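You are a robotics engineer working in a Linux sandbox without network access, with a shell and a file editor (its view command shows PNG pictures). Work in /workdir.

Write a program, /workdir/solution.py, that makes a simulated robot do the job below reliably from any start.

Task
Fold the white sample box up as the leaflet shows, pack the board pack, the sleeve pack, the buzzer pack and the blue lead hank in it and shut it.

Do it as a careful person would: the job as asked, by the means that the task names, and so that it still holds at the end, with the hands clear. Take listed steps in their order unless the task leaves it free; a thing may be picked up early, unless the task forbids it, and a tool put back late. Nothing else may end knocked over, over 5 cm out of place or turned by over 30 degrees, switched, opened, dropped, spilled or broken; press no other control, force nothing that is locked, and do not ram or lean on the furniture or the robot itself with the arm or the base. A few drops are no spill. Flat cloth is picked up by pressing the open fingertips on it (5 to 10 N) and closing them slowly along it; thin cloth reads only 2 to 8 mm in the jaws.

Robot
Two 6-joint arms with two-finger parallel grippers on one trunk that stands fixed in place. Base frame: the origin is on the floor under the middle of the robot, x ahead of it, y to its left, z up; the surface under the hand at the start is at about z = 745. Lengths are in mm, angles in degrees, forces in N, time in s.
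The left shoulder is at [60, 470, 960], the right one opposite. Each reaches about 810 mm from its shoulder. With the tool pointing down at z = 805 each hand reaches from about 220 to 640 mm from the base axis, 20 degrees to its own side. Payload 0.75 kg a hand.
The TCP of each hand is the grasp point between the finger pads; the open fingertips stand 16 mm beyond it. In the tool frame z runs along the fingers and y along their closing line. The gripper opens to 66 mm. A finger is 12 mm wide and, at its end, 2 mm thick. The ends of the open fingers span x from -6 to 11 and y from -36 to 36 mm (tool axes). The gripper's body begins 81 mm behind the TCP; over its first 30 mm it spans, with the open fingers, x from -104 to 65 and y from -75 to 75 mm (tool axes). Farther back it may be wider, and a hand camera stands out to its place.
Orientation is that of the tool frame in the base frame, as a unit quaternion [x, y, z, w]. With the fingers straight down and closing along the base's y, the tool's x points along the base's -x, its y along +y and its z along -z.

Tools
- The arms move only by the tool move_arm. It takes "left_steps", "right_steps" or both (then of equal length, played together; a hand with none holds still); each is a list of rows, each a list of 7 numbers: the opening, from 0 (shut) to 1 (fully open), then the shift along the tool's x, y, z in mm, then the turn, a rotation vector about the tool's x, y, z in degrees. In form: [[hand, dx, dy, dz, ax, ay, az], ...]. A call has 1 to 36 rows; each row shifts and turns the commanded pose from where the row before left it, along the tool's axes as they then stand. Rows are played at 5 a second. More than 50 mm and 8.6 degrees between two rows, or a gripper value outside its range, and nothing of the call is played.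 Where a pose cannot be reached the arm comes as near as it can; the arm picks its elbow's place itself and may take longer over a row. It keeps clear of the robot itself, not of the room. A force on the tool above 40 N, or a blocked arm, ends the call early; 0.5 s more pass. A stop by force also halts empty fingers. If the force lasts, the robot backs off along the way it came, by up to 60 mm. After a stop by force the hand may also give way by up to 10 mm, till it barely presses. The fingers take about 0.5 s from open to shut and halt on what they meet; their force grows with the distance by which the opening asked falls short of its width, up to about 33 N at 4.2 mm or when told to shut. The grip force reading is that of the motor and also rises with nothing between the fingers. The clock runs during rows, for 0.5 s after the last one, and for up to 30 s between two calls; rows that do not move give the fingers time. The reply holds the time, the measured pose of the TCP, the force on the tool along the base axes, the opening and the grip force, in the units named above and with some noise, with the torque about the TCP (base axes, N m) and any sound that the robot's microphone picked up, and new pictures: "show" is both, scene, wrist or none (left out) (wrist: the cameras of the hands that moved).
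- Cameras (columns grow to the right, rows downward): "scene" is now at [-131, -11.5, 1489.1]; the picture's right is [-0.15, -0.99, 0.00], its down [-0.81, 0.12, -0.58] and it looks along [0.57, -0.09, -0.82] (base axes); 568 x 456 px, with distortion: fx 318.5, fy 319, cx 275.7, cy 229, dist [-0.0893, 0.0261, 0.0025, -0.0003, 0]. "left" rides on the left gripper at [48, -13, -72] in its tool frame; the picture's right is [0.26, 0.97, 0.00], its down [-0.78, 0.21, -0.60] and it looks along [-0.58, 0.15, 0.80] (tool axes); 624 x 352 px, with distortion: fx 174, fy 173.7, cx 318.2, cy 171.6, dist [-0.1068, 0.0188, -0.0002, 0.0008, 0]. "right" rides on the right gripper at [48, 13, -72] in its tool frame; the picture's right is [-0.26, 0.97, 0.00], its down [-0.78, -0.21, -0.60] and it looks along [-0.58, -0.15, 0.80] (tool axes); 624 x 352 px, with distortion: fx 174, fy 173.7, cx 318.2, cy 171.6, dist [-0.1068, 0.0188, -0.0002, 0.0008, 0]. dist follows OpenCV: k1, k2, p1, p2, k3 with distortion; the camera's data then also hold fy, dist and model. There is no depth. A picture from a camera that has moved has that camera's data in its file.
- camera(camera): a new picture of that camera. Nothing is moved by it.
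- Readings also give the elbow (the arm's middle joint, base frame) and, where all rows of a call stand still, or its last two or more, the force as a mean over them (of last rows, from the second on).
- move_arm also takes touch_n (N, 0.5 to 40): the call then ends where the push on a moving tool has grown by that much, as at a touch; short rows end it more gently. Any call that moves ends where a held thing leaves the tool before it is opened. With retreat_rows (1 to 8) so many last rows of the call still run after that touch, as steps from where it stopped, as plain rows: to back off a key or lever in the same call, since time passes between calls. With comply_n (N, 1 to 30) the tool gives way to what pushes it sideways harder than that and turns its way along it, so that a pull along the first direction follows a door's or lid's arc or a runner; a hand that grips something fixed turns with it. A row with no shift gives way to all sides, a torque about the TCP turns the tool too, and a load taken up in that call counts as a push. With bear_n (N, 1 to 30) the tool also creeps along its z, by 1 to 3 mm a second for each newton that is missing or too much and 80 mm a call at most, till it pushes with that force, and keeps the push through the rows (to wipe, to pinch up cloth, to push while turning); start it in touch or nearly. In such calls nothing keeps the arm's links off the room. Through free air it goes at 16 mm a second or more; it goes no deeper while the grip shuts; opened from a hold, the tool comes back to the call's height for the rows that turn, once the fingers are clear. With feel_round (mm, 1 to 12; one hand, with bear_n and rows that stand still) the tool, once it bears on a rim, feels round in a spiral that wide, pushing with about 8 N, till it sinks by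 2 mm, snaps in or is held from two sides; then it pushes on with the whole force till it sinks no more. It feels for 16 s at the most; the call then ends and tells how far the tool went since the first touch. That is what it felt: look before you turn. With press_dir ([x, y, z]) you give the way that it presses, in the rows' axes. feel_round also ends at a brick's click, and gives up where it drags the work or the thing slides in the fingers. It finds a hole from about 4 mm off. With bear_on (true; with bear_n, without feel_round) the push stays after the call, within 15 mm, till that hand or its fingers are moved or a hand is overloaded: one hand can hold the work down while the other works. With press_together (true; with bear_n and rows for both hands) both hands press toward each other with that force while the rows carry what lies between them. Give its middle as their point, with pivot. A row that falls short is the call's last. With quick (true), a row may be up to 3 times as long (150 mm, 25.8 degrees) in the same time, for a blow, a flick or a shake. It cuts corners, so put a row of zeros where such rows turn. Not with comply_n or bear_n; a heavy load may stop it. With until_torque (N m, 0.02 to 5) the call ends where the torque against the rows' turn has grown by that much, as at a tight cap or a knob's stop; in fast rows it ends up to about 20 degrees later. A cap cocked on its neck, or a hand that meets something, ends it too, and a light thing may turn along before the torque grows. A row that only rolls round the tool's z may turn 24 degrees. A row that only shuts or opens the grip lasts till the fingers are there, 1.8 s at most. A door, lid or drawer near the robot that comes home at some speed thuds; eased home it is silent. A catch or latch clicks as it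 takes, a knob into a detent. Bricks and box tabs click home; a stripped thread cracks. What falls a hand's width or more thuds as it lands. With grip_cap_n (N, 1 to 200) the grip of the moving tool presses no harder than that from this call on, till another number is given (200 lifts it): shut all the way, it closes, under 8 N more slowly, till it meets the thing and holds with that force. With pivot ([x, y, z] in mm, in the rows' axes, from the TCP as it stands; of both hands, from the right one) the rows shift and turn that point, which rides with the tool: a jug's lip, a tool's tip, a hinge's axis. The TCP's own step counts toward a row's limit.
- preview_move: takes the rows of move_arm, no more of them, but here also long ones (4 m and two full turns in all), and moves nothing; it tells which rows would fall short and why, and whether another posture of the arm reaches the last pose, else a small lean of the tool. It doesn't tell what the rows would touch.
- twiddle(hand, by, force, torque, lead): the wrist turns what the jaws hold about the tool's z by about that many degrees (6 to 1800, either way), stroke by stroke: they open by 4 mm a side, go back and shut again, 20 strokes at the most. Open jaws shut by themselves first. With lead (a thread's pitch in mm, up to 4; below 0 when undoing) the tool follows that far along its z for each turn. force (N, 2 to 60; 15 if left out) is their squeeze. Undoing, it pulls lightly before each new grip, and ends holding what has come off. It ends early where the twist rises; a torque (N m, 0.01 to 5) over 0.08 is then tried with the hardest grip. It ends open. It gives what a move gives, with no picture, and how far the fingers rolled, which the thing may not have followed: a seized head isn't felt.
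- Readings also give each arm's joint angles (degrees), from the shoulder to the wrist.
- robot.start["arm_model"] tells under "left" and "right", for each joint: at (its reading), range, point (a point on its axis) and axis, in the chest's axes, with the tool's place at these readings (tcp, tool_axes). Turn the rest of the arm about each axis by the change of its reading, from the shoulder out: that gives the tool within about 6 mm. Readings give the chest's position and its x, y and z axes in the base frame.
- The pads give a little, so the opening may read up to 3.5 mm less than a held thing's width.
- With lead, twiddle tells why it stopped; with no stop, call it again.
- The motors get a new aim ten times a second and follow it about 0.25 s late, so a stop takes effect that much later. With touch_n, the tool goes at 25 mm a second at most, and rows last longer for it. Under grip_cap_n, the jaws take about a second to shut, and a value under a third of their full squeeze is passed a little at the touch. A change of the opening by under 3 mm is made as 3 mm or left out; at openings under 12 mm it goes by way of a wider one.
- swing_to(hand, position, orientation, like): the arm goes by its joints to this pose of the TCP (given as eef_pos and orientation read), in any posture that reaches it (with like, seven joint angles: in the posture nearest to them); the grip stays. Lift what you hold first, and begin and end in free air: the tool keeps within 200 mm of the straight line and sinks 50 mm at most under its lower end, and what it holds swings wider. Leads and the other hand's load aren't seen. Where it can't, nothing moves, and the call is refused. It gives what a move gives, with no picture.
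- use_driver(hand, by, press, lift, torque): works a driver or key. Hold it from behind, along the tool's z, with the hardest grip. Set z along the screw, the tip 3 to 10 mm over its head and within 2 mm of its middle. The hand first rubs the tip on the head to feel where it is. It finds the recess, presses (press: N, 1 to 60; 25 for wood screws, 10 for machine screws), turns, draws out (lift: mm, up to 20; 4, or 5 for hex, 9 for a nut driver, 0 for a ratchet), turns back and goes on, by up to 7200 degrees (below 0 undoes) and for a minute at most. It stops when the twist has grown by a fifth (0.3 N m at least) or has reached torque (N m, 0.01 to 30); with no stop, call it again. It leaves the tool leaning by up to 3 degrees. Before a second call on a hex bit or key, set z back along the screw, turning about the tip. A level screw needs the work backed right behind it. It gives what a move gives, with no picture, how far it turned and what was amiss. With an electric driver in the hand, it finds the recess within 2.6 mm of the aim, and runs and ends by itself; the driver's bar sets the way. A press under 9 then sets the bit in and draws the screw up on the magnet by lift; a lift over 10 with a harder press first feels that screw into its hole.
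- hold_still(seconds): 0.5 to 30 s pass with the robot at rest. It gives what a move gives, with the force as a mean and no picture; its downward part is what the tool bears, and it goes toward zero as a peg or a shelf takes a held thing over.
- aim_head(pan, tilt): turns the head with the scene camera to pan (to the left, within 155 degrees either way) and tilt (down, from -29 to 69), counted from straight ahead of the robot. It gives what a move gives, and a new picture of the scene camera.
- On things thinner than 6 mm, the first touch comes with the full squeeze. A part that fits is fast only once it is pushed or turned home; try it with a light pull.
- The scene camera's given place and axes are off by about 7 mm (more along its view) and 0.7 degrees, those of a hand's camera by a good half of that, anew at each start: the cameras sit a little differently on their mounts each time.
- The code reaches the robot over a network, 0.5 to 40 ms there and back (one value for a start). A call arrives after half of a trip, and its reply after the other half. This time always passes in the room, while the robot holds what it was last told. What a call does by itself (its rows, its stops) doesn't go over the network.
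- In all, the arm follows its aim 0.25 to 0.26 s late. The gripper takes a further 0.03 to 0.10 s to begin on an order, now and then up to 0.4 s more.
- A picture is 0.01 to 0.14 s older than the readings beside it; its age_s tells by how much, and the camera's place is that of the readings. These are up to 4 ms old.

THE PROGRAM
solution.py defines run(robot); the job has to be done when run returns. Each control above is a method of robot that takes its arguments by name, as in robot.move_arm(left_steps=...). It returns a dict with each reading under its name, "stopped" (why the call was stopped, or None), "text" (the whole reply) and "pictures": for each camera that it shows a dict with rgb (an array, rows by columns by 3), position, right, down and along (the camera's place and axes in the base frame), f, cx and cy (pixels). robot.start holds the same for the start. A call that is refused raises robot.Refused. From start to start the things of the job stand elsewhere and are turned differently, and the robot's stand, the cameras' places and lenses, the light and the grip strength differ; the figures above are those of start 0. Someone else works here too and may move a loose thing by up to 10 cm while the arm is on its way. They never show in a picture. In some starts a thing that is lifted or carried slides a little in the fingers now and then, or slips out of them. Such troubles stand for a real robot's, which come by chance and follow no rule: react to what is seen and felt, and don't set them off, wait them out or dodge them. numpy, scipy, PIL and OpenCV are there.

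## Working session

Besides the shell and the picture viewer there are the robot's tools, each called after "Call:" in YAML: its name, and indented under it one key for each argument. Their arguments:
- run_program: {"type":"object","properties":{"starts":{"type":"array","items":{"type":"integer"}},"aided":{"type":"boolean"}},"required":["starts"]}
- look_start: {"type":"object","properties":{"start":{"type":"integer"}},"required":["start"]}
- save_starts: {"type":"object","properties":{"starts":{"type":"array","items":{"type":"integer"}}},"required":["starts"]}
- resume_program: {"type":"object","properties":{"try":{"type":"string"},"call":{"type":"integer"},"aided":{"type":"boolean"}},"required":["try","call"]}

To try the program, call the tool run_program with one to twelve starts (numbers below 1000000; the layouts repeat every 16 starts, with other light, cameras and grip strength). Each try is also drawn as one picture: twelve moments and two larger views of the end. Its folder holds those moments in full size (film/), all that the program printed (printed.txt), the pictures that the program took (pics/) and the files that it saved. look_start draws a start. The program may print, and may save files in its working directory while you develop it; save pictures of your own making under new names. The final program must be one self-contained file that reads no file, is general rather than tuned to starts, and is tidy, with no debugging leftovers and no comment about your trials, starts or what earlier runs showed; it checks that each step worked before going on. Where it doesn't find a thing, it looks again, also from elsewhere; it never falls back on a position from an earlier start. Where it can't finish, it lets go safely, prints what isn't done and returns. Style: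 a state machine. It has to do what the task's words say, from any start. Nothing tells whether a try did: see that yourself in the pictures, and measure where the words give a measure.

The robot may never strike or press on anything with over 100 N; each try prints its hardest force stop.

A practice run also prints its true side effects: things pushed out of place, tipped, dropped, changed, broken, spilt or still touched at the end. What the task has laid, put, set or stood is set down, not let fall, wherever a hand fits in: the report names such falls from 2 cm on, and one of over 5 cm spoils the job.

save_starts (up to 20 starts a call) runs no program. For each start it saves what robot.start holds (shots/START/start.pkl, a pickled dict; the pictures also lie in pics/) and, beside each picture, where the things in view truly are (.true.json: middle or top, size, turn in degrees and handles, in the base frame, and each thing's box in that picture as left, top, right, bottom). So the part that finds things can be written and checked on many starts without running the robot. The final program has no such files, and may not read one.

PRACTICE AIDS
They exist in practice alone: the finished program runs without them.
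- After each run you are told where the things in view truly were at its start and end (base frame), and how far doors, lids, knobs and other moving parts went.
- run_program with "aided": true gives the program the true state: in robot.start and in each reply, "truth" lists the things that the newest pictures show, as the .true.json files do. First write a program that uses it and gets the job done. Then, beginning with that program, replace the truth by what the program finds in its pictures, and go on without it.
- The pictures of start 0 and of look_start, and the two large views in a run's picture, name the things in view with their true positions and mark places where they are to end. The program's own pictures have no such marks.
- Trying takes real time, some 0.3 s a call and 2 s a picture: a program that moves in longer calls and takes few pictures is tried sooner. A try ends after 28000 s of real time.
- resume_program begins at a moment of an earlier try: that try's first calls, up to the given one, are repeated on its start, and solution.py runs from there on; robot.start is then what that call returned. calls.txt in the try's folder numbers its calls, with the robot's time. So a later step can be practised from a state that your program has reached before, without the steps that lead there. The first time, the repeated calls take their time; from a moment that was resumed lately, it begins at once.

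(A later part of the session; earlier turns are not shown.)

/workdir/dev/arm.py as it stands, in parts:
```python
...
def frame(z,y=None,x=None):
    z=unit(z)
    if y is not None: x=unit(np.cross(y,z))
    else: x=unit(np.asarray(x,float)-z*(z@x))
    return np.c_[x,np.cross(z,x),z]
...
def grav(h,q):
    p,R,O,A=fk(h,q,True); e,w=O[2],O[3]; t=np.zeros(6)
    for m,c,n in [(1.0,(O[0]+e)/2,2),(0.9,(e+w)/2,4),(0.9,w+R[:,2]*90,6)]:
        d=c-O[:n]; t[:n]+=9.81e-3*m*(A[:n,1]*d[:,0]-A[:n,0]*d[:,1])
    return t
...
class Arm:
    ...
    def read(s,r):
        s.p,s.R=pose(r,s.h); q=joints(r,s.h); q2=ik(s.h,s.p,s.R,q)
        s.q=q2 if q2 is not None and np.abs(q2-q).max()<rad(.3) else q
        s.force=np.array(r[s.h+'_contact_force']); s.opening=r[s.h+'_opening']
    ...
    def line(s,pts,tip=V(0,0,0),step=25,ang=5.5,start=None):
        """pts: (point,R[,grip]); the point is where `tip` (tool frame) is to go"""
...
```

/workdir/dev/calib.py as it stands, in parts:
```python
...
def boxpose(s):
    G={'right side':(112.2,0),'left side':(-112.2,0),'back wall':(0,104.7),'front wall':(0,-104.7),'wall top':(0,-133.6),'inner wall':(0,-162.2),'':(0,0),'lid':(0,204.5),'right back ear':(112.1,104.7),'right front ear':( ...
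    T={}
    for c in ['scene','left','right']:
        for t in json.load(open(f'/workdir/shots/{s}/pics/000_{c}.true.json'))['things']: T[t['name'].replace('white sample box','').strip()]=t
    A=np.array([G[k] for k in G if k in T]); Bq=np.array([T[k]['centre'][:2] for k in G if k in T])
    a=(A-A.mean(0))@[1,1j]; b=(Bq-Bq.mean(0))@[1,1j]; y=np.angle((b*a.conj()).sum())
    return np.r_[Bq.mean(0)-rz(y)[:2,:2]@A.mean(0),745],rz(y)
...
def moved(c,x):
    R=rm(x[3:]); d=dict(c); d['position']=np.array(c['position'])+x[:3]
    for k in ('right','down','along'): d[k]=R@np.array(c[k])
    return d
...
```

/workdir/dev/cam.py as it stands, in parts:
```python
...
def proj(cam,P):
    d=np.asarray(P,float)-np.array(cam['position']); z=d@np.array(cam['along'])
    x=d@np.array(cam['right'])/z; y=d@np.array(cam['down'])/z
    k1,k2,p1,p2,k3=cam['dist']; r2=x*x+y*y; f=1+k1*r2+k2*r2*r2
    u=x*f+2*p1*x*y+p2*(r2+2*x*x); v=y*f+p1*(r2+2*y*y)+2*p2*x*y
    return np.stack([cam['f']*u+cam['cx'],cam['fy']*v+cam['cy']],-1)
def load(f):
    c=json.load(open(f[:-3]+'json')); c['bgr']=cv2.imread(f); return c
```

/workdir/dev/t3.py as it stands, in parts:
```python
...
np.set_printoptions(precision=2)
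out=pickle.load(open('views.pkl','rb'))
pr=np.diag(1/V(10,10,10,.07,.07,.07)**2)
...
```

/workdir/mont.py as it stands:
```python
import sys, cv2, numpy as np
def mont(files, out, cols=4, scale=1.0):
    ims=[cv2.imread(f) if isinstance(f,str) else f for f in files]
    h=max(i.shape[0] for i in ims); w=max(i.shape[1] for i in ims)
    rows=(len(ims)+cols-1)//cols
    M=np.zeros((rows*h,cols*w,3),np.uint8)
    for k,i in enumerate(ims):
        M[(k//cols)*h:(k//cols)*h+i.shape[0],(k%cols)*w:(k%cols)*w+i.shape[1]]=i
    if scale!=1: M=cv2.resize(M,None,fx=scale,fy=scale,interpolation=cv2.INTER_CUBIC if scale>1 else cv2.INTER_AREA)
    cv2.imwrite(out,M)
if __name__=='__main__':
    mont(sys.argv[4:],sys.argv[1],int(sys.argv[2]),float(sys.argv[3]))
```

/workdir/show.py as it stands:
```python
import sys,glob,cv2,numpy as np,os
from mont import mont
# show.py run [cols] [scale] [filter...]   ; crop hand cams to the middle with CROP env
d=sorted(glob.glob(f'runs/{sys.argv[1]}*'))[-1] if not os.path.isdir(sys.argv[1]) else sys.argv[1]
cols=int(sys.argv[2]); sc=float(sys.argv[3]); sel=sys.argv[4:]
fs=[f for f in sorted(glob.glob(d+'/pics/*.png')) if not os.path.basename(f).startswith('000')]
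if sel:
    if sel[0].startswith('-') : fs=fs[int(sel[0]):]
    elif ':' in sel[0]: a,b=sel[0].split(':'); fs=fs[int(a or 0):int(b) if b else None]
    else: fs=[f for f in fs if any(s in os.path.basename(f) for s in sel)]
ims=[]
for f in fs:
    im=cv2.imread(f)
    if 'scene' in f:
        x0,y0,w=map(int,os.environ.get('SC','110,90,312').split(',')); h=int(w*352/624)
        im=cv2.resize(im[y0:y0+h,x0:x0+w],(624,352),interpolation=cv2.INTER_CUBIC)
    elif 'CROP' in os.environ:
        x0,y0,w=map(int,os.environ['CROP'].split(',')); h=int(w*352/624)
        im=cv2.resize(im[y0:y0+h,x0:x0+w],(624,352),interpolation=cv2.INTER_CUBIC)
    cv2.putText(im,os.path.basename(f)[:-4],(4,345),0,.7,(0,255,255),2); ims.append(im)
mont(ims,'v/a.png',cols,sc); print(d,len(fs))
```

```bash
cd /workdir; python3 show.py 011 3 .8
```

```text
runs/011_start9 6
```

View /workdir/v/a.png

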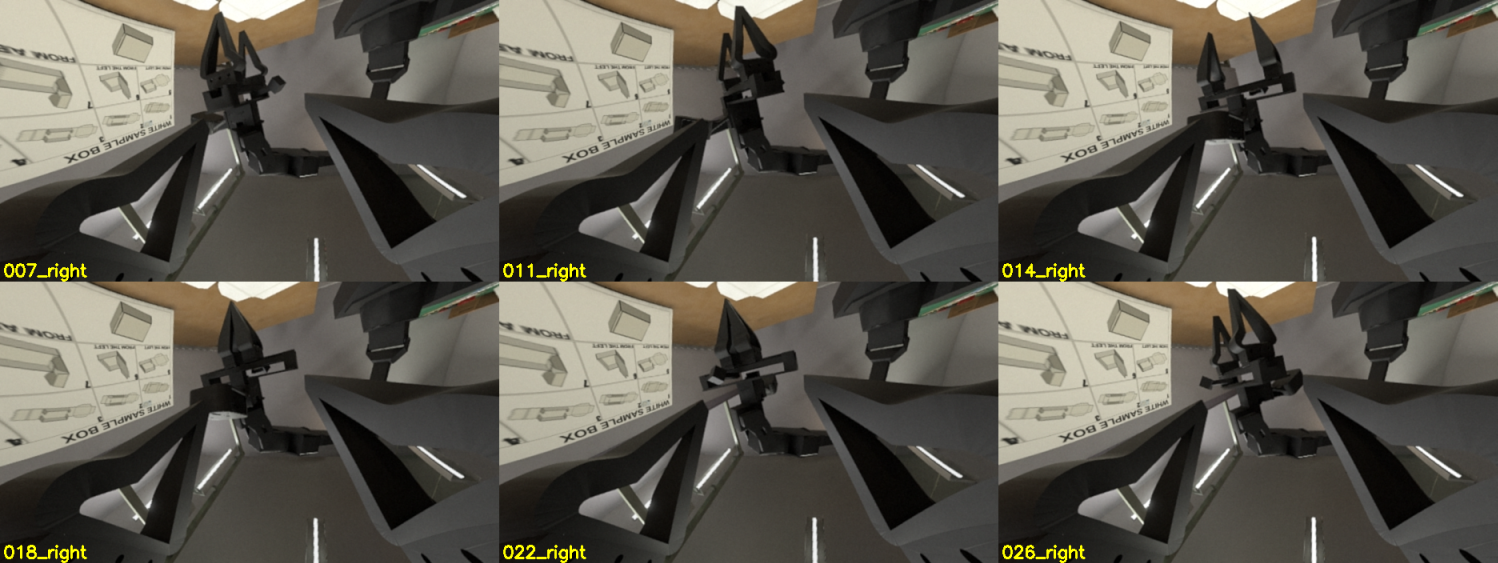

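```bash
cd /workdir/dev; python3 - <<'E'
from calib import *
log=pickle.load(open('/workdir/runs/011_start9/log.pkl','rb'))
ims=[]
for k,ax,off in ((0,0,-33),(2,1,0),(3,1,0),(4,1,0)):
    c,p,R,o=log[k]
    a,z=np.meshgrid(np.arange(-110,110,.5),np.arange(-170,40,.5))
    T=np.zeros(a.shape+(3,)); T[...,ax]=a; T[...,1-ax]=off; T[...,2]=z
    if k==0:
        T[...,1]=33*np.sign((R.T@(c['position']-p))[1])
    uv=proj(c,p+T@R.T).astype('f4'); im=cv2.remap(c['rgb'][...,::-1].copy(),uv[...,0],uv[...,1],cv2.INTER_CUBIC)
    im=(255*(im/255.)**.5).astype('u1')
    for g in range(-100,101,20): cv2.line(im,((g+110)*2,410),((g+110)*2,420),(0,255,0)); cv2.putText(im,str(g),((g+110)*2-8,405),0,.3,(0,255,0))
    for g in range(-160,40,20): cv2.line(im,(0,(g+170)*2),(10,(g+170)*2),(0,255,0)); cv2.putText(im,str(g),(12,(g+170)*2+3),0,.3,(0,255,0))
    ims.append(im); print(R.T@(c['position']-p))
mont(ims,'/workdir/v/a.png',4)
E
```

```text
[  82.1 -212.8  -83.4]
[-211.1  -82.1  -83.2]
[-215.8  -80.4  -90.6]
[209.7  81.1 -85.6]
```

View /workdir/v/a.png

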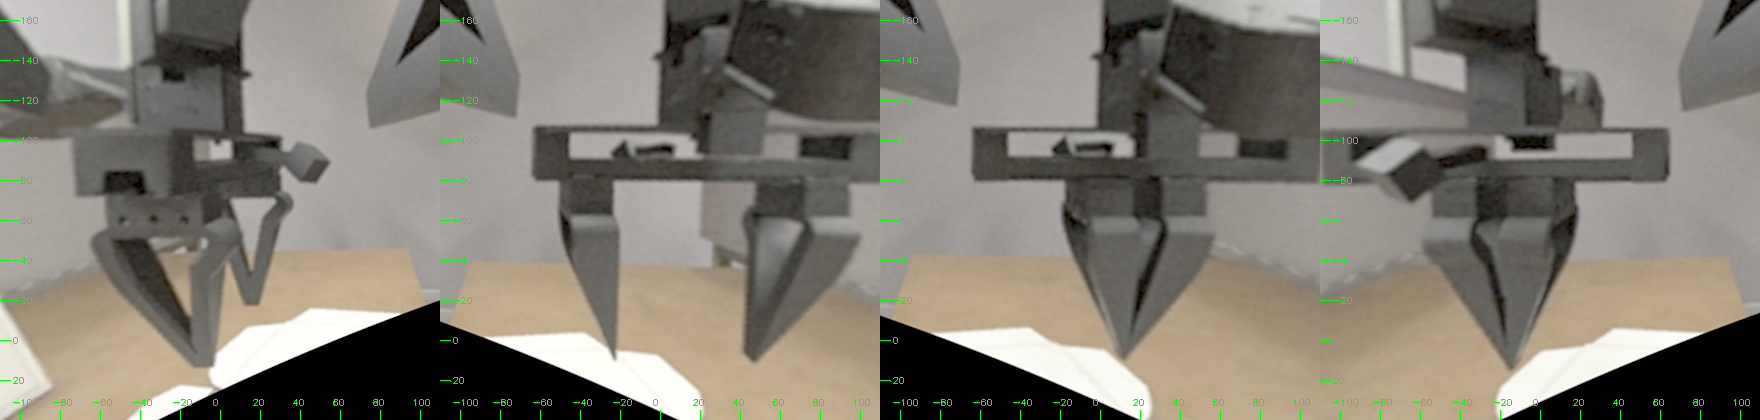

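```bash
cd /workdir
mkdir -p src; cat > src/a_base.py <<'E'
import numpy as np
import cv2
from scipy.ndimage import map_coordinates
from scipy.spatial.transform import Rotation

rad, deg, norm = np.radians, np.degrees, np.linalg.norm
TABLE = 745.0


class Trouble(Exception):
    """A step did not come off."""


# ---------------------------------------------------------------- geometry

def V(*a):
    return np.array(a, float)


EX, EY, EZ = np.eye(3)


def unit(v):
    return np.asarray(v, float) / norm(v)


def turn(v):
    """Rotation matrix of a rotation vector."""
    return cv2.Rodrigues(np.asarray(v, float))[0]


def rotvec(R):
    return Rotation.from_matrix(R).as_rotvec()


def ry(a):
    c, s = np.cos(a), np.sin(a)
    return np.array([[c, 0, s], [0, 1, 0], [-s, 0, c]])


def rz(a):
    c, s = np.cos(a), np.sin(a)
    return np.array([[c, -s, 0], [s, c, 0], [0, 0, 1]])


def wrap(a):
    return (a + np.pi) % (2 * np.pi) - np.pi


def tool(z, x=None, y=None):
    """Tool axes with the fingers along z and the x or y axis as near as may be to the one given."""
    z = unit(z)
    x = unit(np.cross(y, z)) if x is None else unit(x - z * (z @ x))
    return np.c_[x, np.cross(z, x), z]


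DOWN = tool(-EZ, x=-EX)

# ---------------------------------------------------------------- arm kinematics

SIDE = {'left': 1, 'right': -1}
UPPER, CRANK, FORE, HAND = np.hypot(300, 60), np.arctan2(60, 300), 300.0, 199.7
LOW = rad([-173, -102, 6, -172, -103, -172])
HIGH = rad([173, 68, 170, 172, 124, 172])


def shoulder(hand):
    return V(60, 470 * SIDE[hand], 960)


def chain(hand, q):
    """TCP, tool axes, and a point and the direction of each joint's axis."""
    s, o = SIDE[hand], shoulder(hand)
    R0 = rz(-s * q[0])
    elbow = o + (R0 @ ry(q[1] + CRANK))[:, 2] * UPPER
    R1 = R0 @ ry(q[1] + q[2])
    wrist = elbow + R1[:, 2] * FORE
    R2 = R1 @ rz(-s * q[3])
    R = R2 @ ry(q[4]) @ rz(-s * q[5])
    points = np.array([o, o, elbow, wrist, wrist, wrist])
    axes = np.array([-s * EZ, R0[:, 1], R0[:, 1], -s * R1[:, 2], R2[:, 1], -s * R[:, 2]])
    return wrist + R[:, 2] * HAND, R, points, axes


def forward(hand, q):
    return chain(hand, q)[:2]


def inverse(hand, p, R, near):
    """The joint angles nearest to `near` for a pose, or None if it is too far off."""
    s = SIDE[hand]
    w = p - R[:, 2] * HAND - shoulder(hand)
    r = np.hypot(w[0], w[1])
    d = np.hypot(r, w[2])
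    if not 50 < d < UPPER + FORE - 0.5:
        return None
    az, slope = np.arctan2(w[1], w[0]), np.arctan2(r, w[2])
    q1 = slope - np.arccos((UPPER ** 2 + d * d - FORE ** 2) / (2 * UPPER * d)) - CRANK
    q2 = slope + np.arccos((FORE ** 2 + d * d - UPPER ** 2) / (2 * FORE * d)) - q1
    M = (rz(az) @ ry(q1 + q2)).T @ R
    q4 = np.arccos(np.clip(M[2, 2], -1, 1))
    q3, q5 = np.arctan2(M[1, 2], M[0, 2]), np.arctan2(M[2, 1], -M[2, 0])
    both = [V(-s * az, q1, q2, wrap(-s * q3 + k * np.pi), (1 - 2 * k) * q4, wrap(-s * q5 + k * np.pi))
            for k in (0, 1)]
    return min(both, key=lambda q: np.abs(q - near).sum())


def read_joints(reply, hand):
    q = rad(np.delete(np.array(reply[hand + '_joint angles'], float), 2))
    R = Rotation.from_quat(reply[hand + '_orientation']).as_matrix()
    finer = inverse(hand, V(*reply[hand + '_eef_pos']), R, q)
    return finer if finer is not None and np.abs(finer - q).max() < rad(0.3) else q

E
cat > src/b_model.py <<'E'

# ---------------------------------------------------------------- the box

CARD = 3.0


def both_halves(half):
    half = np.array(half, float)
    return np.r_[half, half[::-1] * [-1, 1]]


def make_panels():
    """name: (parent, point of the crease, its axis, outline), on the flat blank.

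    The blank's origin is the middle of its floor, its x points to the right side, its y to the lid.
    """
    panels = {
        'floor': (None, None, None, both_halves([(86.5, -79), (86.5, 79)])),
        'front': ('floor', (0, -79), -EX, both_halves([(88, -130.2), (88, -79)])),
        'top': ('front', (0, -130.2), -EX, both_halves([(84.2, -136.9), (84.2, -130.2)])),
        'inner': ('top', (0, -136.9), -EX, both_halves(
            [(30, -187.5), (31, -190.5), (64, -190.5), (65, -187.5), (81.5, -187.5), (84.2, -136.9)])),
        'back': ('floor', (0, 79), EX, both_halves([(88, 79), (88, 130.2)])),
        'lid': ('back', (0, 130.2), EX, both_halves([(82, 130.2), (82, 279)])),
        'flap': ('lid', (0, 279), EX, both_halves([(78, 279), (63, 318)])),
    }
    side = np.array([(86.5, -75.8), (138, -75.8), (138, 75.8), (86.5, 75.8)])
    ear = np.array([(90, 75.8), (136, 75.8), (136, 114), (126, 134), (90, 134)])
    wing = np.array([(82, 136), (96, 148), (109, 165), (121, 188), (121, 258), (82, 273)])
    for s, name in ((1, 'right'), (-1, 'left')):
        panels[name + ' side'] = ('floor', (86.5 * s, 0), -s * EY, (side * [s, 1])[::s])
        for e, end in ((1, 'back'), (-1, 'front')):
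            panels[f'{name} {end} ear'] = (name + ' side', (0, 75.8 * e), e * EX, (ear * [s, e])[::s * e])
        panels[name + ' wing'] = ('lid', (82 * s, 0), -s * EY, (wing * [s, 1])[::s])
    return panels


PANELS = make_panels()
CREASES = [name for name in PANELS if name != 'floor']


def outline_points(step=4.0):
    """Points along all panels' outlines: panel number, place, and the way the outline runs there."""
    rows = []
    for k, panel in enumerate(PANELS.values()):
        for a, b in zip(panel[3], np.roll(panel[3], -1, 0)):
            n = max(1, int(norm(b - a) / step))
            rows += [(k, *(a + (b - a) * (i + 0.5) / n), *unit(b - a), norm(b - a)) for i in range(n)]
    rows = np.array(rows)
    zero = np.zeros(len(rows))
    return rows[:, 0].astype(int), np.c_[rows[:, 1:3], zero], np.c_[rows[:, 3:5], zero], rows[:, 5] > 6


RIM_PANEL, RIM, RIM_WAY, RIM_LONG = outline_points()


def panel_frames(place, angles):
    """For each panel the (R, t) that takes its middle plane from the flat blank into the base frame."""
    R = turn(V(place[4], place[5], 0)) @ rz(place[2])
    frames = {'floor': (R, V(place[0], place[1], TABLE + CARD / 2 + place[3]))}
    for name, angle in zip(CREASES, angles):
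        parent, point, axis, _ = PANELS[name]
        R, t = frames[parent]
        Q, c = turn(axis * angle), V(*point, 0)
        frames[name] = (R @ Q, t + R @ (c - Q @ c))
    return frames


# ---------------------------------------------------------------- pictures

class View:
    """A picture, with the camera's pose as the robot reads it."""

    def __init__(self, name, picture, q=None):
        self.name, self.q = name, q
        self.rgb = np.asarray(picture['rgb'])
        self.height, self.width = self.rgb.shape[:2]
        self.place = V(*picture['position'])
        u, _, vt = np.linalg.svd(np.c_[picture['right'], picture['down'], picture['along']])
        self.axes = u @ vt
        self.focal = V(picture['f'], picture.get('fy', picture['f']))
        self.centre = V(picture['cx'], picture['cy'])
        self.dist = V(*picture.get('dist', np.zeros(5)))
        smooth = cv2.GaussianBlur(self.rgb.astype(np.float32), (0, 0), 0.7)
        flat = smooth.reshape(-1, 3)
        blue = flat[:, 2]
        self.image = smooth / np.maximum(np.median(flat[blue >= np.percentile(blue, 98)], 0), 1)

    def project(self, pose, points):
        c = (points - pose[0]) @ pose[1]
        z = np.maximum(c[..., 2], 0.3 * np.hypot(c[..., 0], c[..., 1]) + 1e-6)
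        x, y = c[..., 0] / z, c[..., 1] / z
        k1, k2, p1, p2, k3 = self.dist
        r2 = x * x + y * y
        g = 1 + r2 * (k1 + r2 * (k2 + r2 * k3))
        u = x * g + 2 * p1 * x * y + p2 * (r2 + 2 * x * x)
        v = y * g + p1 * (r2 + 2 * y * y) + 2 * p2 * x * y
        return np.stack([u, v], -1) * self.focal + self.centre

    def holds(self, uv, margin=3):
        return ((uv[..., 0] > margin) & (uv[..., 0] < self.width - 1 - margin)
                & (uv[..., 1] > margin) & (uv[..., 1] < self.height - 1 - margin))

    def colours(self, uv):
        return np.stack([map_coordinates(self.image[..., k], [uv[..., 1], uv[..., 0]], order=1, mode='nearest')
                         for k in range(3)], -1)


def brownness(c):
    return (c[..., 0] - c[..., 2]) / (c[..., 0] + c[..., 2] + 0.03)


# ---------------------------------------------------------------- what is known of arms, cameras and box

class Belief:
    """A Gaussian over the joints' reading errors, the cameras' mounts, the box's place and its creases.

    It is refined by fitting the box's outline to pictures.
    """

    def __init__(self):
        spreads = {'box': [30, 30, rad(10), 0.3, 1e-4, 1e-4], 'creases': [1e-4] * len(CREASES),
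                   'scene mount': [6] * 3 + [rad(0.7)] * 3, 'scene glare': [0.3],
                   'jitter': [0.4] * 3 + [rad(0.1)] * 3}
        for hand in SIDE:
            spreads[hand + ' joints'] = rad([1, 0.6, 0.6, 3, 1.5, 2])
            spreads[hand + ' mount'] = [3.5] * 3 + [rad(0.35)] * 3
            spreads[hand + ' glare'] = [0.3]
        self.at, n = {}, 0
        for key, s in spreads.items():
            self.at[key] = np.arange(n, n + len(s))
            n += len(s)
        self.spreads = spreads
        self.x = np.zeros(n)
        self.cov = np.diag(np.concatenate(list(spreads.values())) ** 2)

    def __getitem__(self, key):
        return self.x[self.at[key]]

    def suppose(self, index, value, spread):
        """Forget some entries and start them anew."""
        self.x[index] = value
        self.cov[index, :] = self.cov[:, index] = 0
        self.cov[index, index] = np.square(spread)

    def crease(self, name):
        return self.at['creases'][CREASES.index(name)]

    def angle(self, name):
        return deg(self.x[self.crease(name)])

    def frames(self, x=None):
        x = self.x if x is None else x
        return panel_frames(x[self.at['box']], x[self.at['creases']])

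    def camera(self, view, x=None):
        """Where a view's camera truly was."""
        x = self.x if x is None else x
        p, R = view.place, view.axes
        if view.q is not None:
            p0, R0 = forward(view.name, view.q)
            p1, R1 = forward(view.name, view.q + x[self.at[view.name + ' joints']])
            p, R = p1 + R1 @ R0.T @ (p - p0), R1 @ R0.T @ R
        m = x[self.at[view.name + ' mount']] + x[self.at['jitter']]
        return p + R @ m[:3], R @ turn(m[3:])

    def rim(self, x, faces, pick=slice(None), along=0.0):
        R, t = map(np.array, zip(*self.frames(x).values()))
        k = RIM_PANEL[pick]
        local = RIM[pick] + RIM_WAY[pick] * along + faces[k, None] * EZ * CARD / 2
        return np.einsum('nij,nj->ni', R[k], local) + t[k]

    def contour(self, view, x):
        """The outline points that lie on the box's silhouette, their pixels and outward normals."""
        pose = self.camera(view, x)
        faces = V(*[np.sign(R[:, 2] @ (pose[0] - t)) for R, t in self.frames(x).values()])
        points = self.rim(x, faces)
        uv = view.project(pose, points)
        way = view.project(pose, self.rim(x, faces, along=0.5)) - uv
        normal = np.c_[-way[:, 1], way[:, 0]] * faces[RIM_PANEL, None] / (norm(way, axis=1)[:, None] + 1e-9)
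        mask = np.zeros((view.height, view.width), np.uint8)
        for k in range(len(PANELS)):
            cv2.fillPoly(mask, [np.round(uv[RIM_PANEL == k].clip(-3000, 3000) * 8).astype(np.int32)], 1, shift=3)
        mask = cv2.morphologyEx(mask, cv2.MORPH_CLOSE, np.ones((5, 5), np.uint8))
        d = points - pose[0]
        keep = RIM_LONG & view.holds(uv) & (d @ pose[1][:, 2] > 0.42 * norm(d, axis=1))
        for out in (2.5, 5):
            probe = np.round(uv + out * normal).astype(int).clip(0, [view.width - 1, view.height - 1])
            keep &= mask[probe[:, 1], probe[:, 0]] == 0
        pick = np.flatnonzero(keep)
        return faces, pick, uv[pick], normal[pick]

    def slopes(self, view, x, free, faces, pick, normal):
        """How far each contour point moves along its normal with each free entry."""
        def pixels(y):
            return (view.project(self.camera(view, y), self.rim(y, faces, pick)) * normal).sum(1) \
                + y[self.at[view.name + ' glare'][0]]
        base, J = pixels(x), np.zeros((len(pick), len(x)))
        for i in free:
            y = x.copy()
            y[i] += 1e-4
            J[:, i] = (pixels(y) - base) / 1e-4
        return J

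    @staticmethod
    def find_edges(view, uv, normal, reach):
        """Along each normal, how far off the step from card to table lies, and whether there is one."""
        s = np.arange(-reach - 3.5, reach + 3.6, 0.5)
        c = view.colours(uv[:, None] + s[None, :, None] * normal[:, None])
        white, brown = c[..., 2] - 0.45 * c[..., 0], brownness(c)
        step = white[:, 5:-9] - white[:, 9:-5]
        inside, outside = slice(0, -14), slice(14, None)
        fits = ((brown[:, outside] > 0.14) & (brown[:, outside] - brown[:, inside] > 0.1)
                & (np.abs(brown[:, inside]) < 0.16) & (c[:, inside, 1] > 0.33))
        score = step * fits / (1 + (s[7:-7] / (reach + 1)) ** 2)
        i, k = np.arange(len(uv)), score.argmax(1).clip(1, step.shape[1] - 2)
        a, b, d = step[i, k - 1], step[i, k], step[i, k + 1]
        found = (score[i, k] > 0.04) & (b >= a) & (b >= d)
        return s[k + 7] + 0.25 * (a - d) / np.minimum(a - 2 * b + d, -1e-9), found

    def fit(self, view, start=None, reaches=(16, 16, 8, 8, 4, 4, 2.5, 2.5)):
        """The belief after a view: (mean, covariance, contour points that fit, contour points in all)."""
        x = self.x.copy() if start is None else start.copy()
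        cov, good, pick = self.cov, 0, []
        keys = ['box', 'creases', 'jitter'] + [k for k in self.at if k.startswith(view.name)]
        free = [i for k in keys for i in self.at[k] if self.cov[i, i] > 1e-7]
        prior = np.linalg.inv(self.cov)
        for reach in reaches:
            faces, pick, uv, normal = self.contour(view, x)
            if len(pick) < 5:
                break
            off, found = self.find_edges(view, uv, normal, reach)
            off = off - x[self.at[view.name + ' glare'][0]]
            J = self.slopes(view, x, free, faces, pick, normal)
            scale, dx = max(0.5, reach / 5), np.zeros(len(x))
            for _ in range(5):
                w = found / (1 + ((off - J @ dx) / scale) ** 2) ** (2 if reach < 5 else 1) / (2 * scale) ** 2
                cov = np.linalg.inv(prior + J.T @ (J * w[:, None]))
                dx = cov @ (J.T @ (w * off) + prior @ (self.x - x))
            x = x + dx
            good = int((found & (np.abs(off - J @ dx) < 1)).sum())
        return x, cov, good, len(pick)

    def adopt(self, fit):
        self.x, self.cov = fit[0].copy(), (fit[1] + fit[1].T) / 2
        self.suppose(self.at['jitter'], 0, self.spreads['jitter'])

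E
cat > dev/vis.py <<'E'
import sys,pickle,glob,json,os
sys.path.insert(0,'/workdir/dev'); sys.path.insert(0,'/workdir')
for f in ('a_base','b_model'): exec(compile(open(f'/workdir/src/{f}.py').read(),f,'exec'))
from mont import mont
np.set_printoptions(precision=2,suppress=True,linewidth=200)
def loadview(f,q=None):
    c=json.load(open(f[:-3]+'json')); c['rgb']=cv2.imread(f)[...,::-1].copy(); return View(f.split('_')[-1][:-4],c,q)
def overlay(b,v,x=None,sc=2,full=False):
    x=b.x if x is None else x
    im=cv2.resize(v.rgb[...,::-1],None,fx=sc,fy=sc,interpolation=cv2.INTER_CUBIC)
    faces,pick,uv,n=b.contour(v,x)
    P=lambda p:tuple(int(round(a*sc+(sc-1)/2)) for a in p)
    if full:
        for p in v.project(b.camera(v,x),b.rim(x,faces)): cv2.circle(im,P(p),0,(255,0,0),-1)
    if len(pick):
        off,found=b.find_edges(v,uv,n,2.5)
        for p,o,f in zip(uv,off,found): cv2.circle(im,P(p),1,(0,200,0) if f and abs(o)<1.2 else (0,0,255),-1)
    return im
E
cat > dev/t4.py <<'E'
from vis import *
from calib import boxpose
import time
out=pickle.load(open('views.pkl','rb')); ims=[]; RES={}
for s in (9,14):
  o,M=boxpose(s); print('true',o,deg(np.arctan2(M[1,0],M[0,0])))
  for sub in (slice(0,None),slice(0,None,3),slice(1,None,3),slice(2,None,3)):
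    b=Belief(); b.suppose(b.at['box'][:3],[o[0]+6,o[1]-5,np.arctan2(M[1,0],M[0,0])+.01],[10,10,.02]); t=time.time(); L=[]
    vs=[loadview(f,q) for s_,h,f,x,n,m,C,q,*_ in out if s_==s]
    for v in vs[sub]:
        r=b.fit(v); L.append((r[2],r[3]))
        if r[2]>50: b.adopt(r)
    print(b['box'][[0,1,3]],deg(b['box'][2]),time.time()-t)
    for h in SIDE:
        q=inverse(h,V(400,50*SIDE[h],760),DOWN,V(0,0,0,0,1,0)); 
        print('  ',h,deg(b[h+' joints']),b[h+' mount'][:3],b[h+' glare'],'tip-box',forward(h,q+b[h+' joints'])[0]-forward(h,q)[0]-np.r_[b['box'][:2]-o[:2],b['box'][3]])
    if sub.step is None:
        print(L); ims+=[overlay(b,v,sc=1) for v in vs[1:40:13]]
        for v in vs:
            r=b.fit(v,reaches=(2.5,2.5)); faces,pick,uv,n=b.contour(v,r[0]); off,found=b.find_edges(v,uv,n,2.5); off-=r[0][b.at[v.name+' glare'][0]]
            pose=b.camera(v,r[0]); P=b.rim(r[0],faces,pick); Nn=np.cross(RIM_WAY[pick],EZ)@M.T
            k=((v.project(pose,P+Nn)-uv)*n).sum(1)
            for i,o_,f,kk in zip(pick,off,found,k):
                if f: RES.setdefault(i,[]).append((o_/kk,kk**2))
mont(ims,'/workdir/v/a.png',3)
names=list(PANELS); E={}
for i,l in RES.items():
    key=(names[RIM_PANEL[i]].replace('left ','').replace('right ',''),round(abs(RIM_WAY[i,0]),2)); E.setdefault(key,[]).extend([(*a,abs(RIM[i,0]),RIM[i,1]) for a in l])
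for k,l in sorted(E.items()):
    l=np.array(l); A=np.c_[np.ones(len(l)),(l[:,2]-l[:,2].mean()) if k[1]>.7 else l[:,3]-l[:,3].mean()]; w=np.sqrt(l[:,1])
    print(k,len(l),l[:,2:].mean(0),np.linalg.lstsq(A*w[:,None],l[:,0]*w,rcond=None)[0])
E
cd dev; OMP_NUM_THREADS=1 python3 t4.py
```

```text
true [397.  110.6 745. ] 10.45546947749101
[397.  102.3   0.1] 10.825203335868933 5.855101108551025
   left [ 0.8 -0.7  0.5 -2.   0.6  1. ] [-2.6  0.1  5.3] [0.6] tip-box [-2.4  9.7  4.5]
   right [ 0.6 -0.3  1.  -2.5 -0.6  0.5] [-0.9  0.8  7.8] [-0.1] tip-box [ 0.   5.3 -1.6]
[(131, 285), (87, 286), (130, 239), (95, 244), (115, 315), (59, 206), (134, 288), (14, 231), (99, 230), (91, 261), (57, 249), (52, 192), (33, 226), (27, 309), (20, 185), (62, 209), (40, 156), (128, 245), (64, 162), (37, 119), (84, 220), (53, 152), (28, 300), (32, 229), (27, 173), (56, 375), (133, 289), (131, 324), (154, 292), (39, 184), (28, 224), (113, 243), (168, 326), (96, 252), (60, 198), (81, 224), (102, 357), (108, 253), (33, 151), (75, 170)]
[397.  100.9   0. ] 10.638498441914683 2.252086639404297
   left [ 1.  -0.8  0.2 -2.1  0.9  0.7] [-2.8 -1.5  7.9] [0.3] tip-box [-3.5  8.7  6.4]
   right [ 0.4  0.5  0.7 -2.7 -1.2  0.6] [-0.8  2.1  1.4] [-0.] tip-box [ 2.6  6.  -7.2]
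[394.1 112.2   0. ] 10.739392747128617 2.0670552253723145
   left [ 0.3 -0.1  0.2 -1.7  1.   1.1] [-3.1  2.8  1.7] [-0.] tip-box [ 1.7  3.3 -0.4]
   right [ 1.   0.   0.3 -2.4 -0.9  0.6] [ 2.3  1.9 12.1] [0.2] tip-box [ 2.2  0.6 -1.7]
[397.9 106.4  -0.1] 10.827064660639142 2.1206657886505127
   left [ 0.3 -0.8  0.8 -1.7  0.5  0.9] [-1.3  2.   7.3] [0.2] tip-box [-1.1  8.8  3.7]
   right [ 0.5  0.3  0.3 -2.6 -1.   0.4] [0.1 1.6 6.5] [-0.1] tip-box [ 1.6  2.6 -4.5]
true [407.5 212.6 745. ] 18.913649191952633
[409.  205.2   0.2] 18.863753094134374 6.94028902053833
   left [ 1.9 -0.2 -0.4 -2.9  0.   1.6] [ 2.4 -1.8  0.6] [0.2] tip-box [-6.4 -0.9  4.2]
   right [ 1.2  0.2  0.1 -5.1  0.1  2.2] [-2.7  3.  -5. ] [-0.1] tip-box [ 1.6  4.2 -1.4]
[(163, 349), (127, 300), (117, 225), (129, 254), (172, 368), (55, 213), (173, 297), (146, 264), (101, 234), (119, 240), (89, 259), (83, 265), (116, 208), (10, 142), (39, 189), (105, 189), (94, 304), (65, 228), (154, 306), (38, 184), (79, 219), (165, 336), (29, 157), (29, 136), (46, 164), (47, 121), (227, 364), (150, 281), (97, 174), (121, 198), (158, 337), (105, 212), (207, 367), (172, 257), (131, 301), (166, 288), (166, 359), (92, 158), (205, 365), (77, 236)]
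[409.4 207.2  -0. ] 19.01261813054313 2.9553120136260986
   left [ 1.6 -0.2 -0.5 -2.9  0.1  1.5] [ 3.8 -2.6 -0.1] [0.3] tip-box [-4.6 -0.6  4. ]
   right [ 1.3  0.   0.1 -5.  -0.   2.1] [-2.5  2.6 -2.9] [-0.] tip-box [ 1.   3.2 -0. ]
[408.7 208.4   0.1] 19.43815498858727 2.5610427856445312
   left [ 1.6 -0.3 -0.3 -2.7  0.   1.7] [ 2.   0.7 -0.1] [0.1] tip-box [-5.  -2.3  4. ]
   right [ 1.4  0.2 -0.2 -4.9 -0.   1.6] [-2.4  3.4 -1.9] [0.2] tip-box [ 1.4  3.8 -0.2]
[410.9 207.   -0.1] 18.655917908862776 2.7416372299194336
   left [ 1.3 -0.3 -0.2 -2.8 -0.2  1.2] [ 2.7 -1.   2.7] [0.2] tip-box [-4.4  1.2  3.7]
   right [ 1.1  0.2 -0.  -5.1 -0.1  2.2] [-2.1  2.2 -3.5] [0.] tip-box [ 0.8  2.7 -0.7]
('back', np.float64(0.0)) 1 [ 88.  128.1] [8. 0.]
('back', np.float64(1.0)) 7 [ 84.9 130.2] [0.7 0.1]
('back ear', np.float64(0.0)) 540 [135.8  95. ] [-0.2 -0. ]
('back ear', np.float64(0.45)) 246 [131.1 123.8] [0.3 0. ]
('back ear', np.float64(1.0)) 248 [110.3 134. ] [ 0.2 -0. ]
('flap', np.float64(0.36)) 385 [ 70.7 297.9] [-0.6  0. ]
('flap', np.float64(1.0)) 634 [ 30.8 318. ] [ 1. -0.]
('front', np.float64(1.0)) 19 [  85.8 -130.2] [0. 0.]
('front ear', np.float64(0.0)) 498 [135.7 -94.5] [0. 0.]
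('front ear', np.float64(0.45)) 240 [ 130.9 -124.2] [ 0.2 -0. ]
('front ear', np.float64(1.0)) 346 [ 108.5 -134. ] [0.3 0. ]
('inner', np.float64(0.05)) 607 [  82.9 -161.7] [-0.2  0. ]
('inner', np.float64(1.0)) 931 [  40.4 -188.8] [-0.3  0. ]
('lid', np.float64(0.0)) 88 [ 82.  261.5] [-0.1 -0. ]
('lid', np.float64(1.0)) 78 [ 77.3 279. ] [ 0.1 -0.6]
('side', np.float64(0.0)) 2572 [138.   -0.2] [-0.1 -0. ]
('side', np.float64(1.0)) 28 [135.4   5.4] [ 0.6 -0.7]
('top', np.float64(0.0)) 17 [  84.2 -133.5] [0.3 0. ]
('top', np.float64(1.0)) 4 [  82.2 -136.9] [2.3 0. ]
('wing', np.float64(0.0)) 566 [121.  224.1] [ 0.6 -0. ]
('wing', np.float64(0.46)) 170 [115.1 176.6] [0.5 0. ]
('wing', np.float64(0.61)) 128 [102.2 156. ] [0.1 0. ]
('wing', np.float64(0.76)) 45 [ 91.1 143.8] [ 0.1 -0.1]
('wing', np.float64(0.93)) 462 [101.3 265.6] [-0.3  0. ]
```

```bash
cd /workdir; sed -i 's/(63, 318)/(61.8, 319)/; s/(121, 188), (121, 258)/(121.6, 188), (121.6, 257.5)/; s/(126, 134), (90, 134)/(126, 134.3), (90, 134.3)/' src/b_model.py; cat > dev/t5.py <<'E'
from vis import *
from calib import boxpose
from scipy.optimize import least_squares
out=pickle.load(open('views.pkl','rb')); D={}
for s in (9,14):
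    o,M=boxpose(s); b=Belief(); b.suppose(b.at['box'][:3],[o[0],o[1],np.arctan2(M[1,0],M[0,0])],[.1,.1,.001])
    vs=[(loadview(f,q),lean) for s_,h,f,x,n,m,C,q,lean,*_ in out if s_==s]
    for v,l in vs:
        r=b.fit(v)
        if r[2]>50: b.adopt(r)
    for v,l in vs:
        b.suppose(b.at['jitter'],0,[4]*3+[.02]*3)
        r=b.fit(v); faces,pick,uv,n=b.contour(v,r[0]); off,found=b.find_edges(v,uv,n,2.5)
        found&=abs(off-r[0][b.at[v.name+' glare'][0]])<1.2
        if found.sum()<40: continue
        D.setdefault((s,v.name),[]).append((v,b.rim(r[0],faces,pick)[found],(uv+off[:,None]*n)[found],n[found],l,b.x.copy(),np.std(off[found])))
pickle.dump(D,open('obs.pkl','wb'))
E
cat > dev/t6.py <<'E'
from vis import *
from scipy.optimize import least_squares
import arm as A
D=pickle.load(open('obs.pkl','rb'))
def run(key,extra):
    G=D[key]; h=key[1]
    names=dict(off=[.03]*6,mount=[3.5]*3+[.006]*3,glare=[.3],box=[1,1,.5,.002]); names.update(extra)
    idx={};n=0
    for k,v in names.items(): idx[k]=slice(n,n+len(v)); n+=len(v)
    sig=np.concatenate(list(names.values()))
    def res(z):
        z=z*sig; g=lambda k,m:z[idx[k]] if k in idx else np.zeros(m); R_=[]
        for v,P,uv,nn,lean,x0,sd in G:
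            gr=A.grav(h,v.q); dq=g('off',6)+g('flex',6)*gr+g('sgn',6)*np.tanh(gr/.03)+g('lean',6)*lean+g('sin',6)*np.sin(v.q)+g('cos',6)*np.cos(v.q)+g('gain',6)*v.q
            p0,R0=forward(h,v.q); p1,R1=forward(h,v.q+dq); p,R=p1+R1@R0.T@(v.place-p0),R1@R0.T@v.axes; m=g('mount',6)
            p,R=p+R@m[:3],R@turn(m[3:]); bx=g('box',4); c=V(400,150,745)
            u=v.project((p,R),(P-c)@rz(bx[3]).T+c+bx[:3]); k=g('intr',5); w=(u-v.centre)/v.focal
            u=u+w*v.focal*(k[:2]+k[4]*(w*w).sum(1)[:,None])+k[2:4]
            R_.append(((uv-u)*nn).sum(1)-g('glare',1))
        return R_
    o=least_squares(lambda z:np.r_[np.concatenate(res(z))/.6,z],np.zeros(n),loss='soft_l1',f_scale=1)
    r=np.concatenate(res(o.x)); z=o.x*sig
    print(key,list(extra),'rms',r.std().round(3),'free',np.mean([g[6] for g in G]).round(3),{k:(z[idx[k]] if k in('mount','glare','box') else z[idx[k]]*[100,100,1,1,100] if k=='intr' else deg(z[idx[k]])) for k in idx if k in extra or not extra})
for key in D:
    for ex in ({},dict(intr=[.01,.01,2,2,.01]),dict(flex=[.003]*6),dict(sgn=[.01]*6),dict(lean=[.005]*6),dict(sin=[.01]*6,cos=[.01]*6)): run(key,ex)
E
cd dev; export OMP_NUM_THREADS=1; python3 t5.py; python3 t6.py
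```

```text
(9, 'left') [] rms 1.022 free 0.292 {'off': array([ 0.4, -0.4,  0.4, -1.7,  0.9,  1.2]), 'mount': array([-3.2,  1.8,  2.7, -0. ,  0. ,  0. ]), 'glare': array([-0.1]), 'box': array([-2.8,  0.2,  0.5,  0. ])}
(9, 'left') ['intr'] rms 0.974 free 0.292 {'intr': array([-0.3, -0.1, -0.9, -1. ,  0. ])}
(9, 'left') ['flex'] rms 0.97 free 0.292 {'flex': array([-0. , -0. , -0.1, -0.4, -0.2,  0. ])}
(9, 'left') ['sgn'] rms 0.994 free 0.292 {'sgn': array([ 0. , -0. ,  0. , -0.1, -0.1,  0. ])}
(9, 'left') ['lean'] rms 1.003 free 0.292 {'lean': array([ 0., -0., -0.,  0., -0.,  0.])}
(9, 'left') ['sin', 'cos'] rms 0.854 free 0.292 {'sin': array([ 0.5,  0.9, -0.2,  0.3,  0.4, -0. ]), 'cos': array([-0.4,  0.2, -0.5, -0.9, -0.2,  0.1])}
(9, 'right') [] rms 0.694 free 0.221 {'off': array([ 0.7,  0.5, -0.1, -2.4, -0.8,  0.5]), 'mount': array([ 1. ,  1.3,  8.2, -0. , -0. , -0. ]), 'glare': array([-0.]), 'box': array([ 0.3, -0.2, -1. ,  0. ])}
(9, 'right') ['intr'] rms 0.675 free 0.221 {'intr': array([-0. , -0.1, -0.1, -0.2,  0.2])}
(9, 'right') ['flex'] rms 0.672 free 0.221 {'flex': array([-0. , -0. ,  0.3, -0. ,  0.1,  0. ])}
(9, 'right') ['sgn'] rms 0.686 free 0.221 {'sgn': array([-0. ,  0.1, -0. , -0. ,  0. ,  0. ])}
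(9, 'right') ['lean'] rms 0.663 free 0.221 {'lean': array([-0. ,  0. , -0. ,  0. ,  0. ,  0.1])}
(9, 'right') ['sin', 'cos'] rms 0.618 free 0.221 {'sin': array([-1.1,  1.1, -0.7,  0. ,  0.5,  0.3]), 'cos': array([-1. ,  1.2, -0.1, -0. ,  0.4,  0.1])}
(14, 'left') [] rms 0.879 free 0.292 {'off': array([ 1. ,  0.3, -0.7, -3. ,  0.2,  1.5]), 'mount': array([ 2.4, -2.1, -2.2, -0. ,  0. , -0. ]), 'glare': array([-0.3]), 'box': array([ 2.5, -0. ,  0.9, -0. ])}
(14, 'left') ['intr'] rms 0.85 free 0.292 {'intr': array([-0.2, -0.2, -0.6, -0.8,  0. ])}
(14, 'left') ['flex'] rms 0.866 free 0.292 {'flex': array([-0. , -0. , -0. , -0.2, -0.1,  0. ])}
(14, 'left') ['sgn'] rms 0.867 free 0.292 {'sgn': array([ 0. ,  0. , -0.1, -0. , -0. ,  0. ])}
(14, 'left') ['lean'] rms 0.878 free 0.292 {'lean': array([ 0., -0.,  0.,  0., -0.,  0.])}
(14, 'left') ['sin', 'cos'] rms 0.851 free 0.292 {'sin': array([ 0.2,  0.2, -0.2,  0. ,  0.5,  0. ]), 'cos': array([-0.2,  0.1,  0. , -0.2,  0.3, -0.1])}
(14, 'right') [] rms 0.386 free 0.235 {'off': array([ 1.5,  0.1, -0. , -5.1, -0.1,  2.4]), 'mount': array([-2. ,  2.1, -2.6,  0. ,  0. ,  0. ]), 'glare': array([0.]), 'box': array([-0.3, -2.6, -0.1,  0. ])}
(14, 'right') ['intr'] rms 0.367 free 0.235 {'intr': array([ 0.5,  0.3, -0.7,  0.3,  0. ])}
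(14, 'right') ['flex'] rms 0.378 free 0.235 {'flex': array([-0. , -0. , -0. ,  0.2,  0.3,  0. ])}
(14, 'right') ['sgn'] rms 0.385 free 0.235 {'sgn': array([-0. ,  0. , -0. ,  0. ,  1.1,  0. ])}
(14, 'right') ['lean'] rms 0.378 free 0.235 {'lean': array([ 0., -0.,  0.,  0.,  0.,  0.])}
(14, 'right') ['sin', 'cos'] rms 0.342 free 0.235 {'sin': array([ 0.1,  0.2,  0.1, -0. ,  0.3,  0.1]), 'cos': array([-0.4, -0.2, -0.2,  0. ,  0. ,  0.1])}
```

```bash
cd /workdir/dev; python3 - <<'E'
s=open('t6.py').read()
s=s[:s.index("for key in D:")].replace("    print(key,","    if VERB: print([round(float(np.sqrt((a*a).mean())),1) for a in res(o.x)])\n    print(key,")
s=s.replace("box=[1,1,.5,.002]","box=[4,4,4,.01]").replace("m=g('mount',6)","m=g('mount',6); ln=g('len',3); _,_,O,AX=chain(h,v.q); p=p+ln[0]*unit(O[2]-O[1])+ln[1]*unit(O[3]-O[2]); tw=g('tw',6); ax=np.cross(AX[[0,2,3,4]],AX[[1,3,4,5]]); ax=np.r_[ax,[EX,EY]]; OO=O[[1,2,3,3,0,0]]; p=p+(np.cross(ax,p-OO)*tw[:,None]).sum(0); R=turn(tw@ax)@R")
s=s.replace("k in('mount','glare','box')","k in('mount','glare','box','len')")
s+='''
for key in D:
    for ex in ({},dict(len=[3]*3),dict(tw=[.01]*6),dict(gain=[.01]*6)): VERB=not ex; run(key,ex)
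'''
open('t7.py','w').write(s)
E
OMP_NUM_THREADS=1 python3 t7.py
```

```text
[0.5, 0.5, 1.8, 0.4, 0.7, 1.9, 0.5, 1.8, 0.4, 0.6, 1.1, 0.4, 1.7, 2.3, 0.4, 2.2, 0.4, 0.3, 0.3, 0.4, 0.7, 0.9, 1.0, 0.5, 1.4, 0.5]
(9, 'left') [] rms 1.022 free 0.292 {'off': array([ 0.3, -0.4,  0.4, -1.7,  0.9,  1.2]), 'mount': array([-3.2,  1.8,  2.7, -0. ,  0. ,  0. ]), 'glare': array([-0.1]), 'box': array([-2.3,  0.8,  0.6,  0. ])}
(9, 'left') ['len'] rms 0.943 free 0.292 {'len': array([1.5, 3. , 0. ])}
(9, 'left') ['tw'] rms 1.012 free 0.292 {'tw': array([ 0. ,  0.1,  0.2,  0.1,  0. , -0. ])}
(9, 'left') ['gain'] rms 0.905 free 0.292 {'gain': array([0.5, 0.6, 0.4, 0.2, 0.3, 0. ])}
[0.9, 0.4, 1.4, 0.4, 1.4, 0.4, 0.5, 0.5, 0.3, 0.2, 0.3, 0.4, 0.4, 0.5]
(9, 'right') [] rms 0.694 free 0.221 {'off': array([ 0.7,  0.6, -0.1, -2.4, -0.8,  0.5]), 'mount': array([ 1. ,  1.2,  8.2, -0. , -0. , -0. ]), 'glare': array([-0.]), 'box': array([ 0.4, -0.3, -1.3,  0. ])}
(9, 'right') ['len'] rms 0.692 free 0.221 {'len': array([0.5, 0.3, 0. ])}
(9, 'right') ['tw'] rms 0.502 free 0.221 {'tw': array([ 0.2,  0.1,  0.1,  0.1, -0.4, -0.4])}
(9, 'right') ['gain'] rms 0.688 free 0.221 {'gain': array([ 0.3,  0.1, -0.1,  0.1,  0.1,  0.1])}
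[0.4, 0.3, 2.4, 0.4, 0.5, 1.1, 0.4, 0.6, 1.7, 0.5, 0.8, 0.6, 0.5, 0.6, 0.5, 0.3, 0.7, 1.5, 0.3, 0.3, 2.3, 0.4, 0.3, 0.6, 0.3, 0.6]
(14, 'left') [] rms 0.88 free 0.292 {'off': array([ 1.1,  0.3, -0.7, -3. ,  0.2,  1.5]), 'mount': array([ 2.4, -2.1, -2.2, -0. ,  0. , -0. ]), 'glare': array([-0.3]), 'box': array([ 2.4, -0.2,  0.9, -0. ])}
(14, 'left') ['len'] rms 0.871 free 0.292 {'len': array([0.4, 1. , 0. ])}
(14, 'left') ['tw'] rms 0.88 free 0.292 {'tw': array([ 0.1, -0.1, -0.1, -0.1,  0. , -0.1])}
(14, 'left') ['gain'] rms 0.854 free 0.292 {'gain': array([ 0.2,  0.1,  0. ,  0.1, -0. ,  0. ])}
[0.3, 0.3, 0.3, 0.3, 0.3, 0.2, 0.4, 0.5, 0.6, 0.4, 0.3, 0.2, 0.3, 0.7]
(14, 'right') [] rms 0.386 free 0.235 {'off': array([ 1.5,  0.1, -0. , -5.1, -0.1,  2.4]), 'mount': array([-2. ,  2.1, -2.6,  0. ,  0. ,  0. ]), 'glare': array([0.]), 'box': array([-0.4, -2.6, -0.1,  0. ])}
(14, 'right') ['len'] rms 0.349 free 0.235 {'len': array([2.5, 2.9, 0. ])}
(14, 'right') ['tw'] rms 0.363 free 0.235 {'tw': array([-0.1,  0.1, -0. , -0. , -0.6,  0.4])}
(14, 'right') ['gain'] rms 0.344 free 0.235 {'gain': array([ 0.5,  0.3,  0.2, -0. ,  0.1,  0. ])}
```

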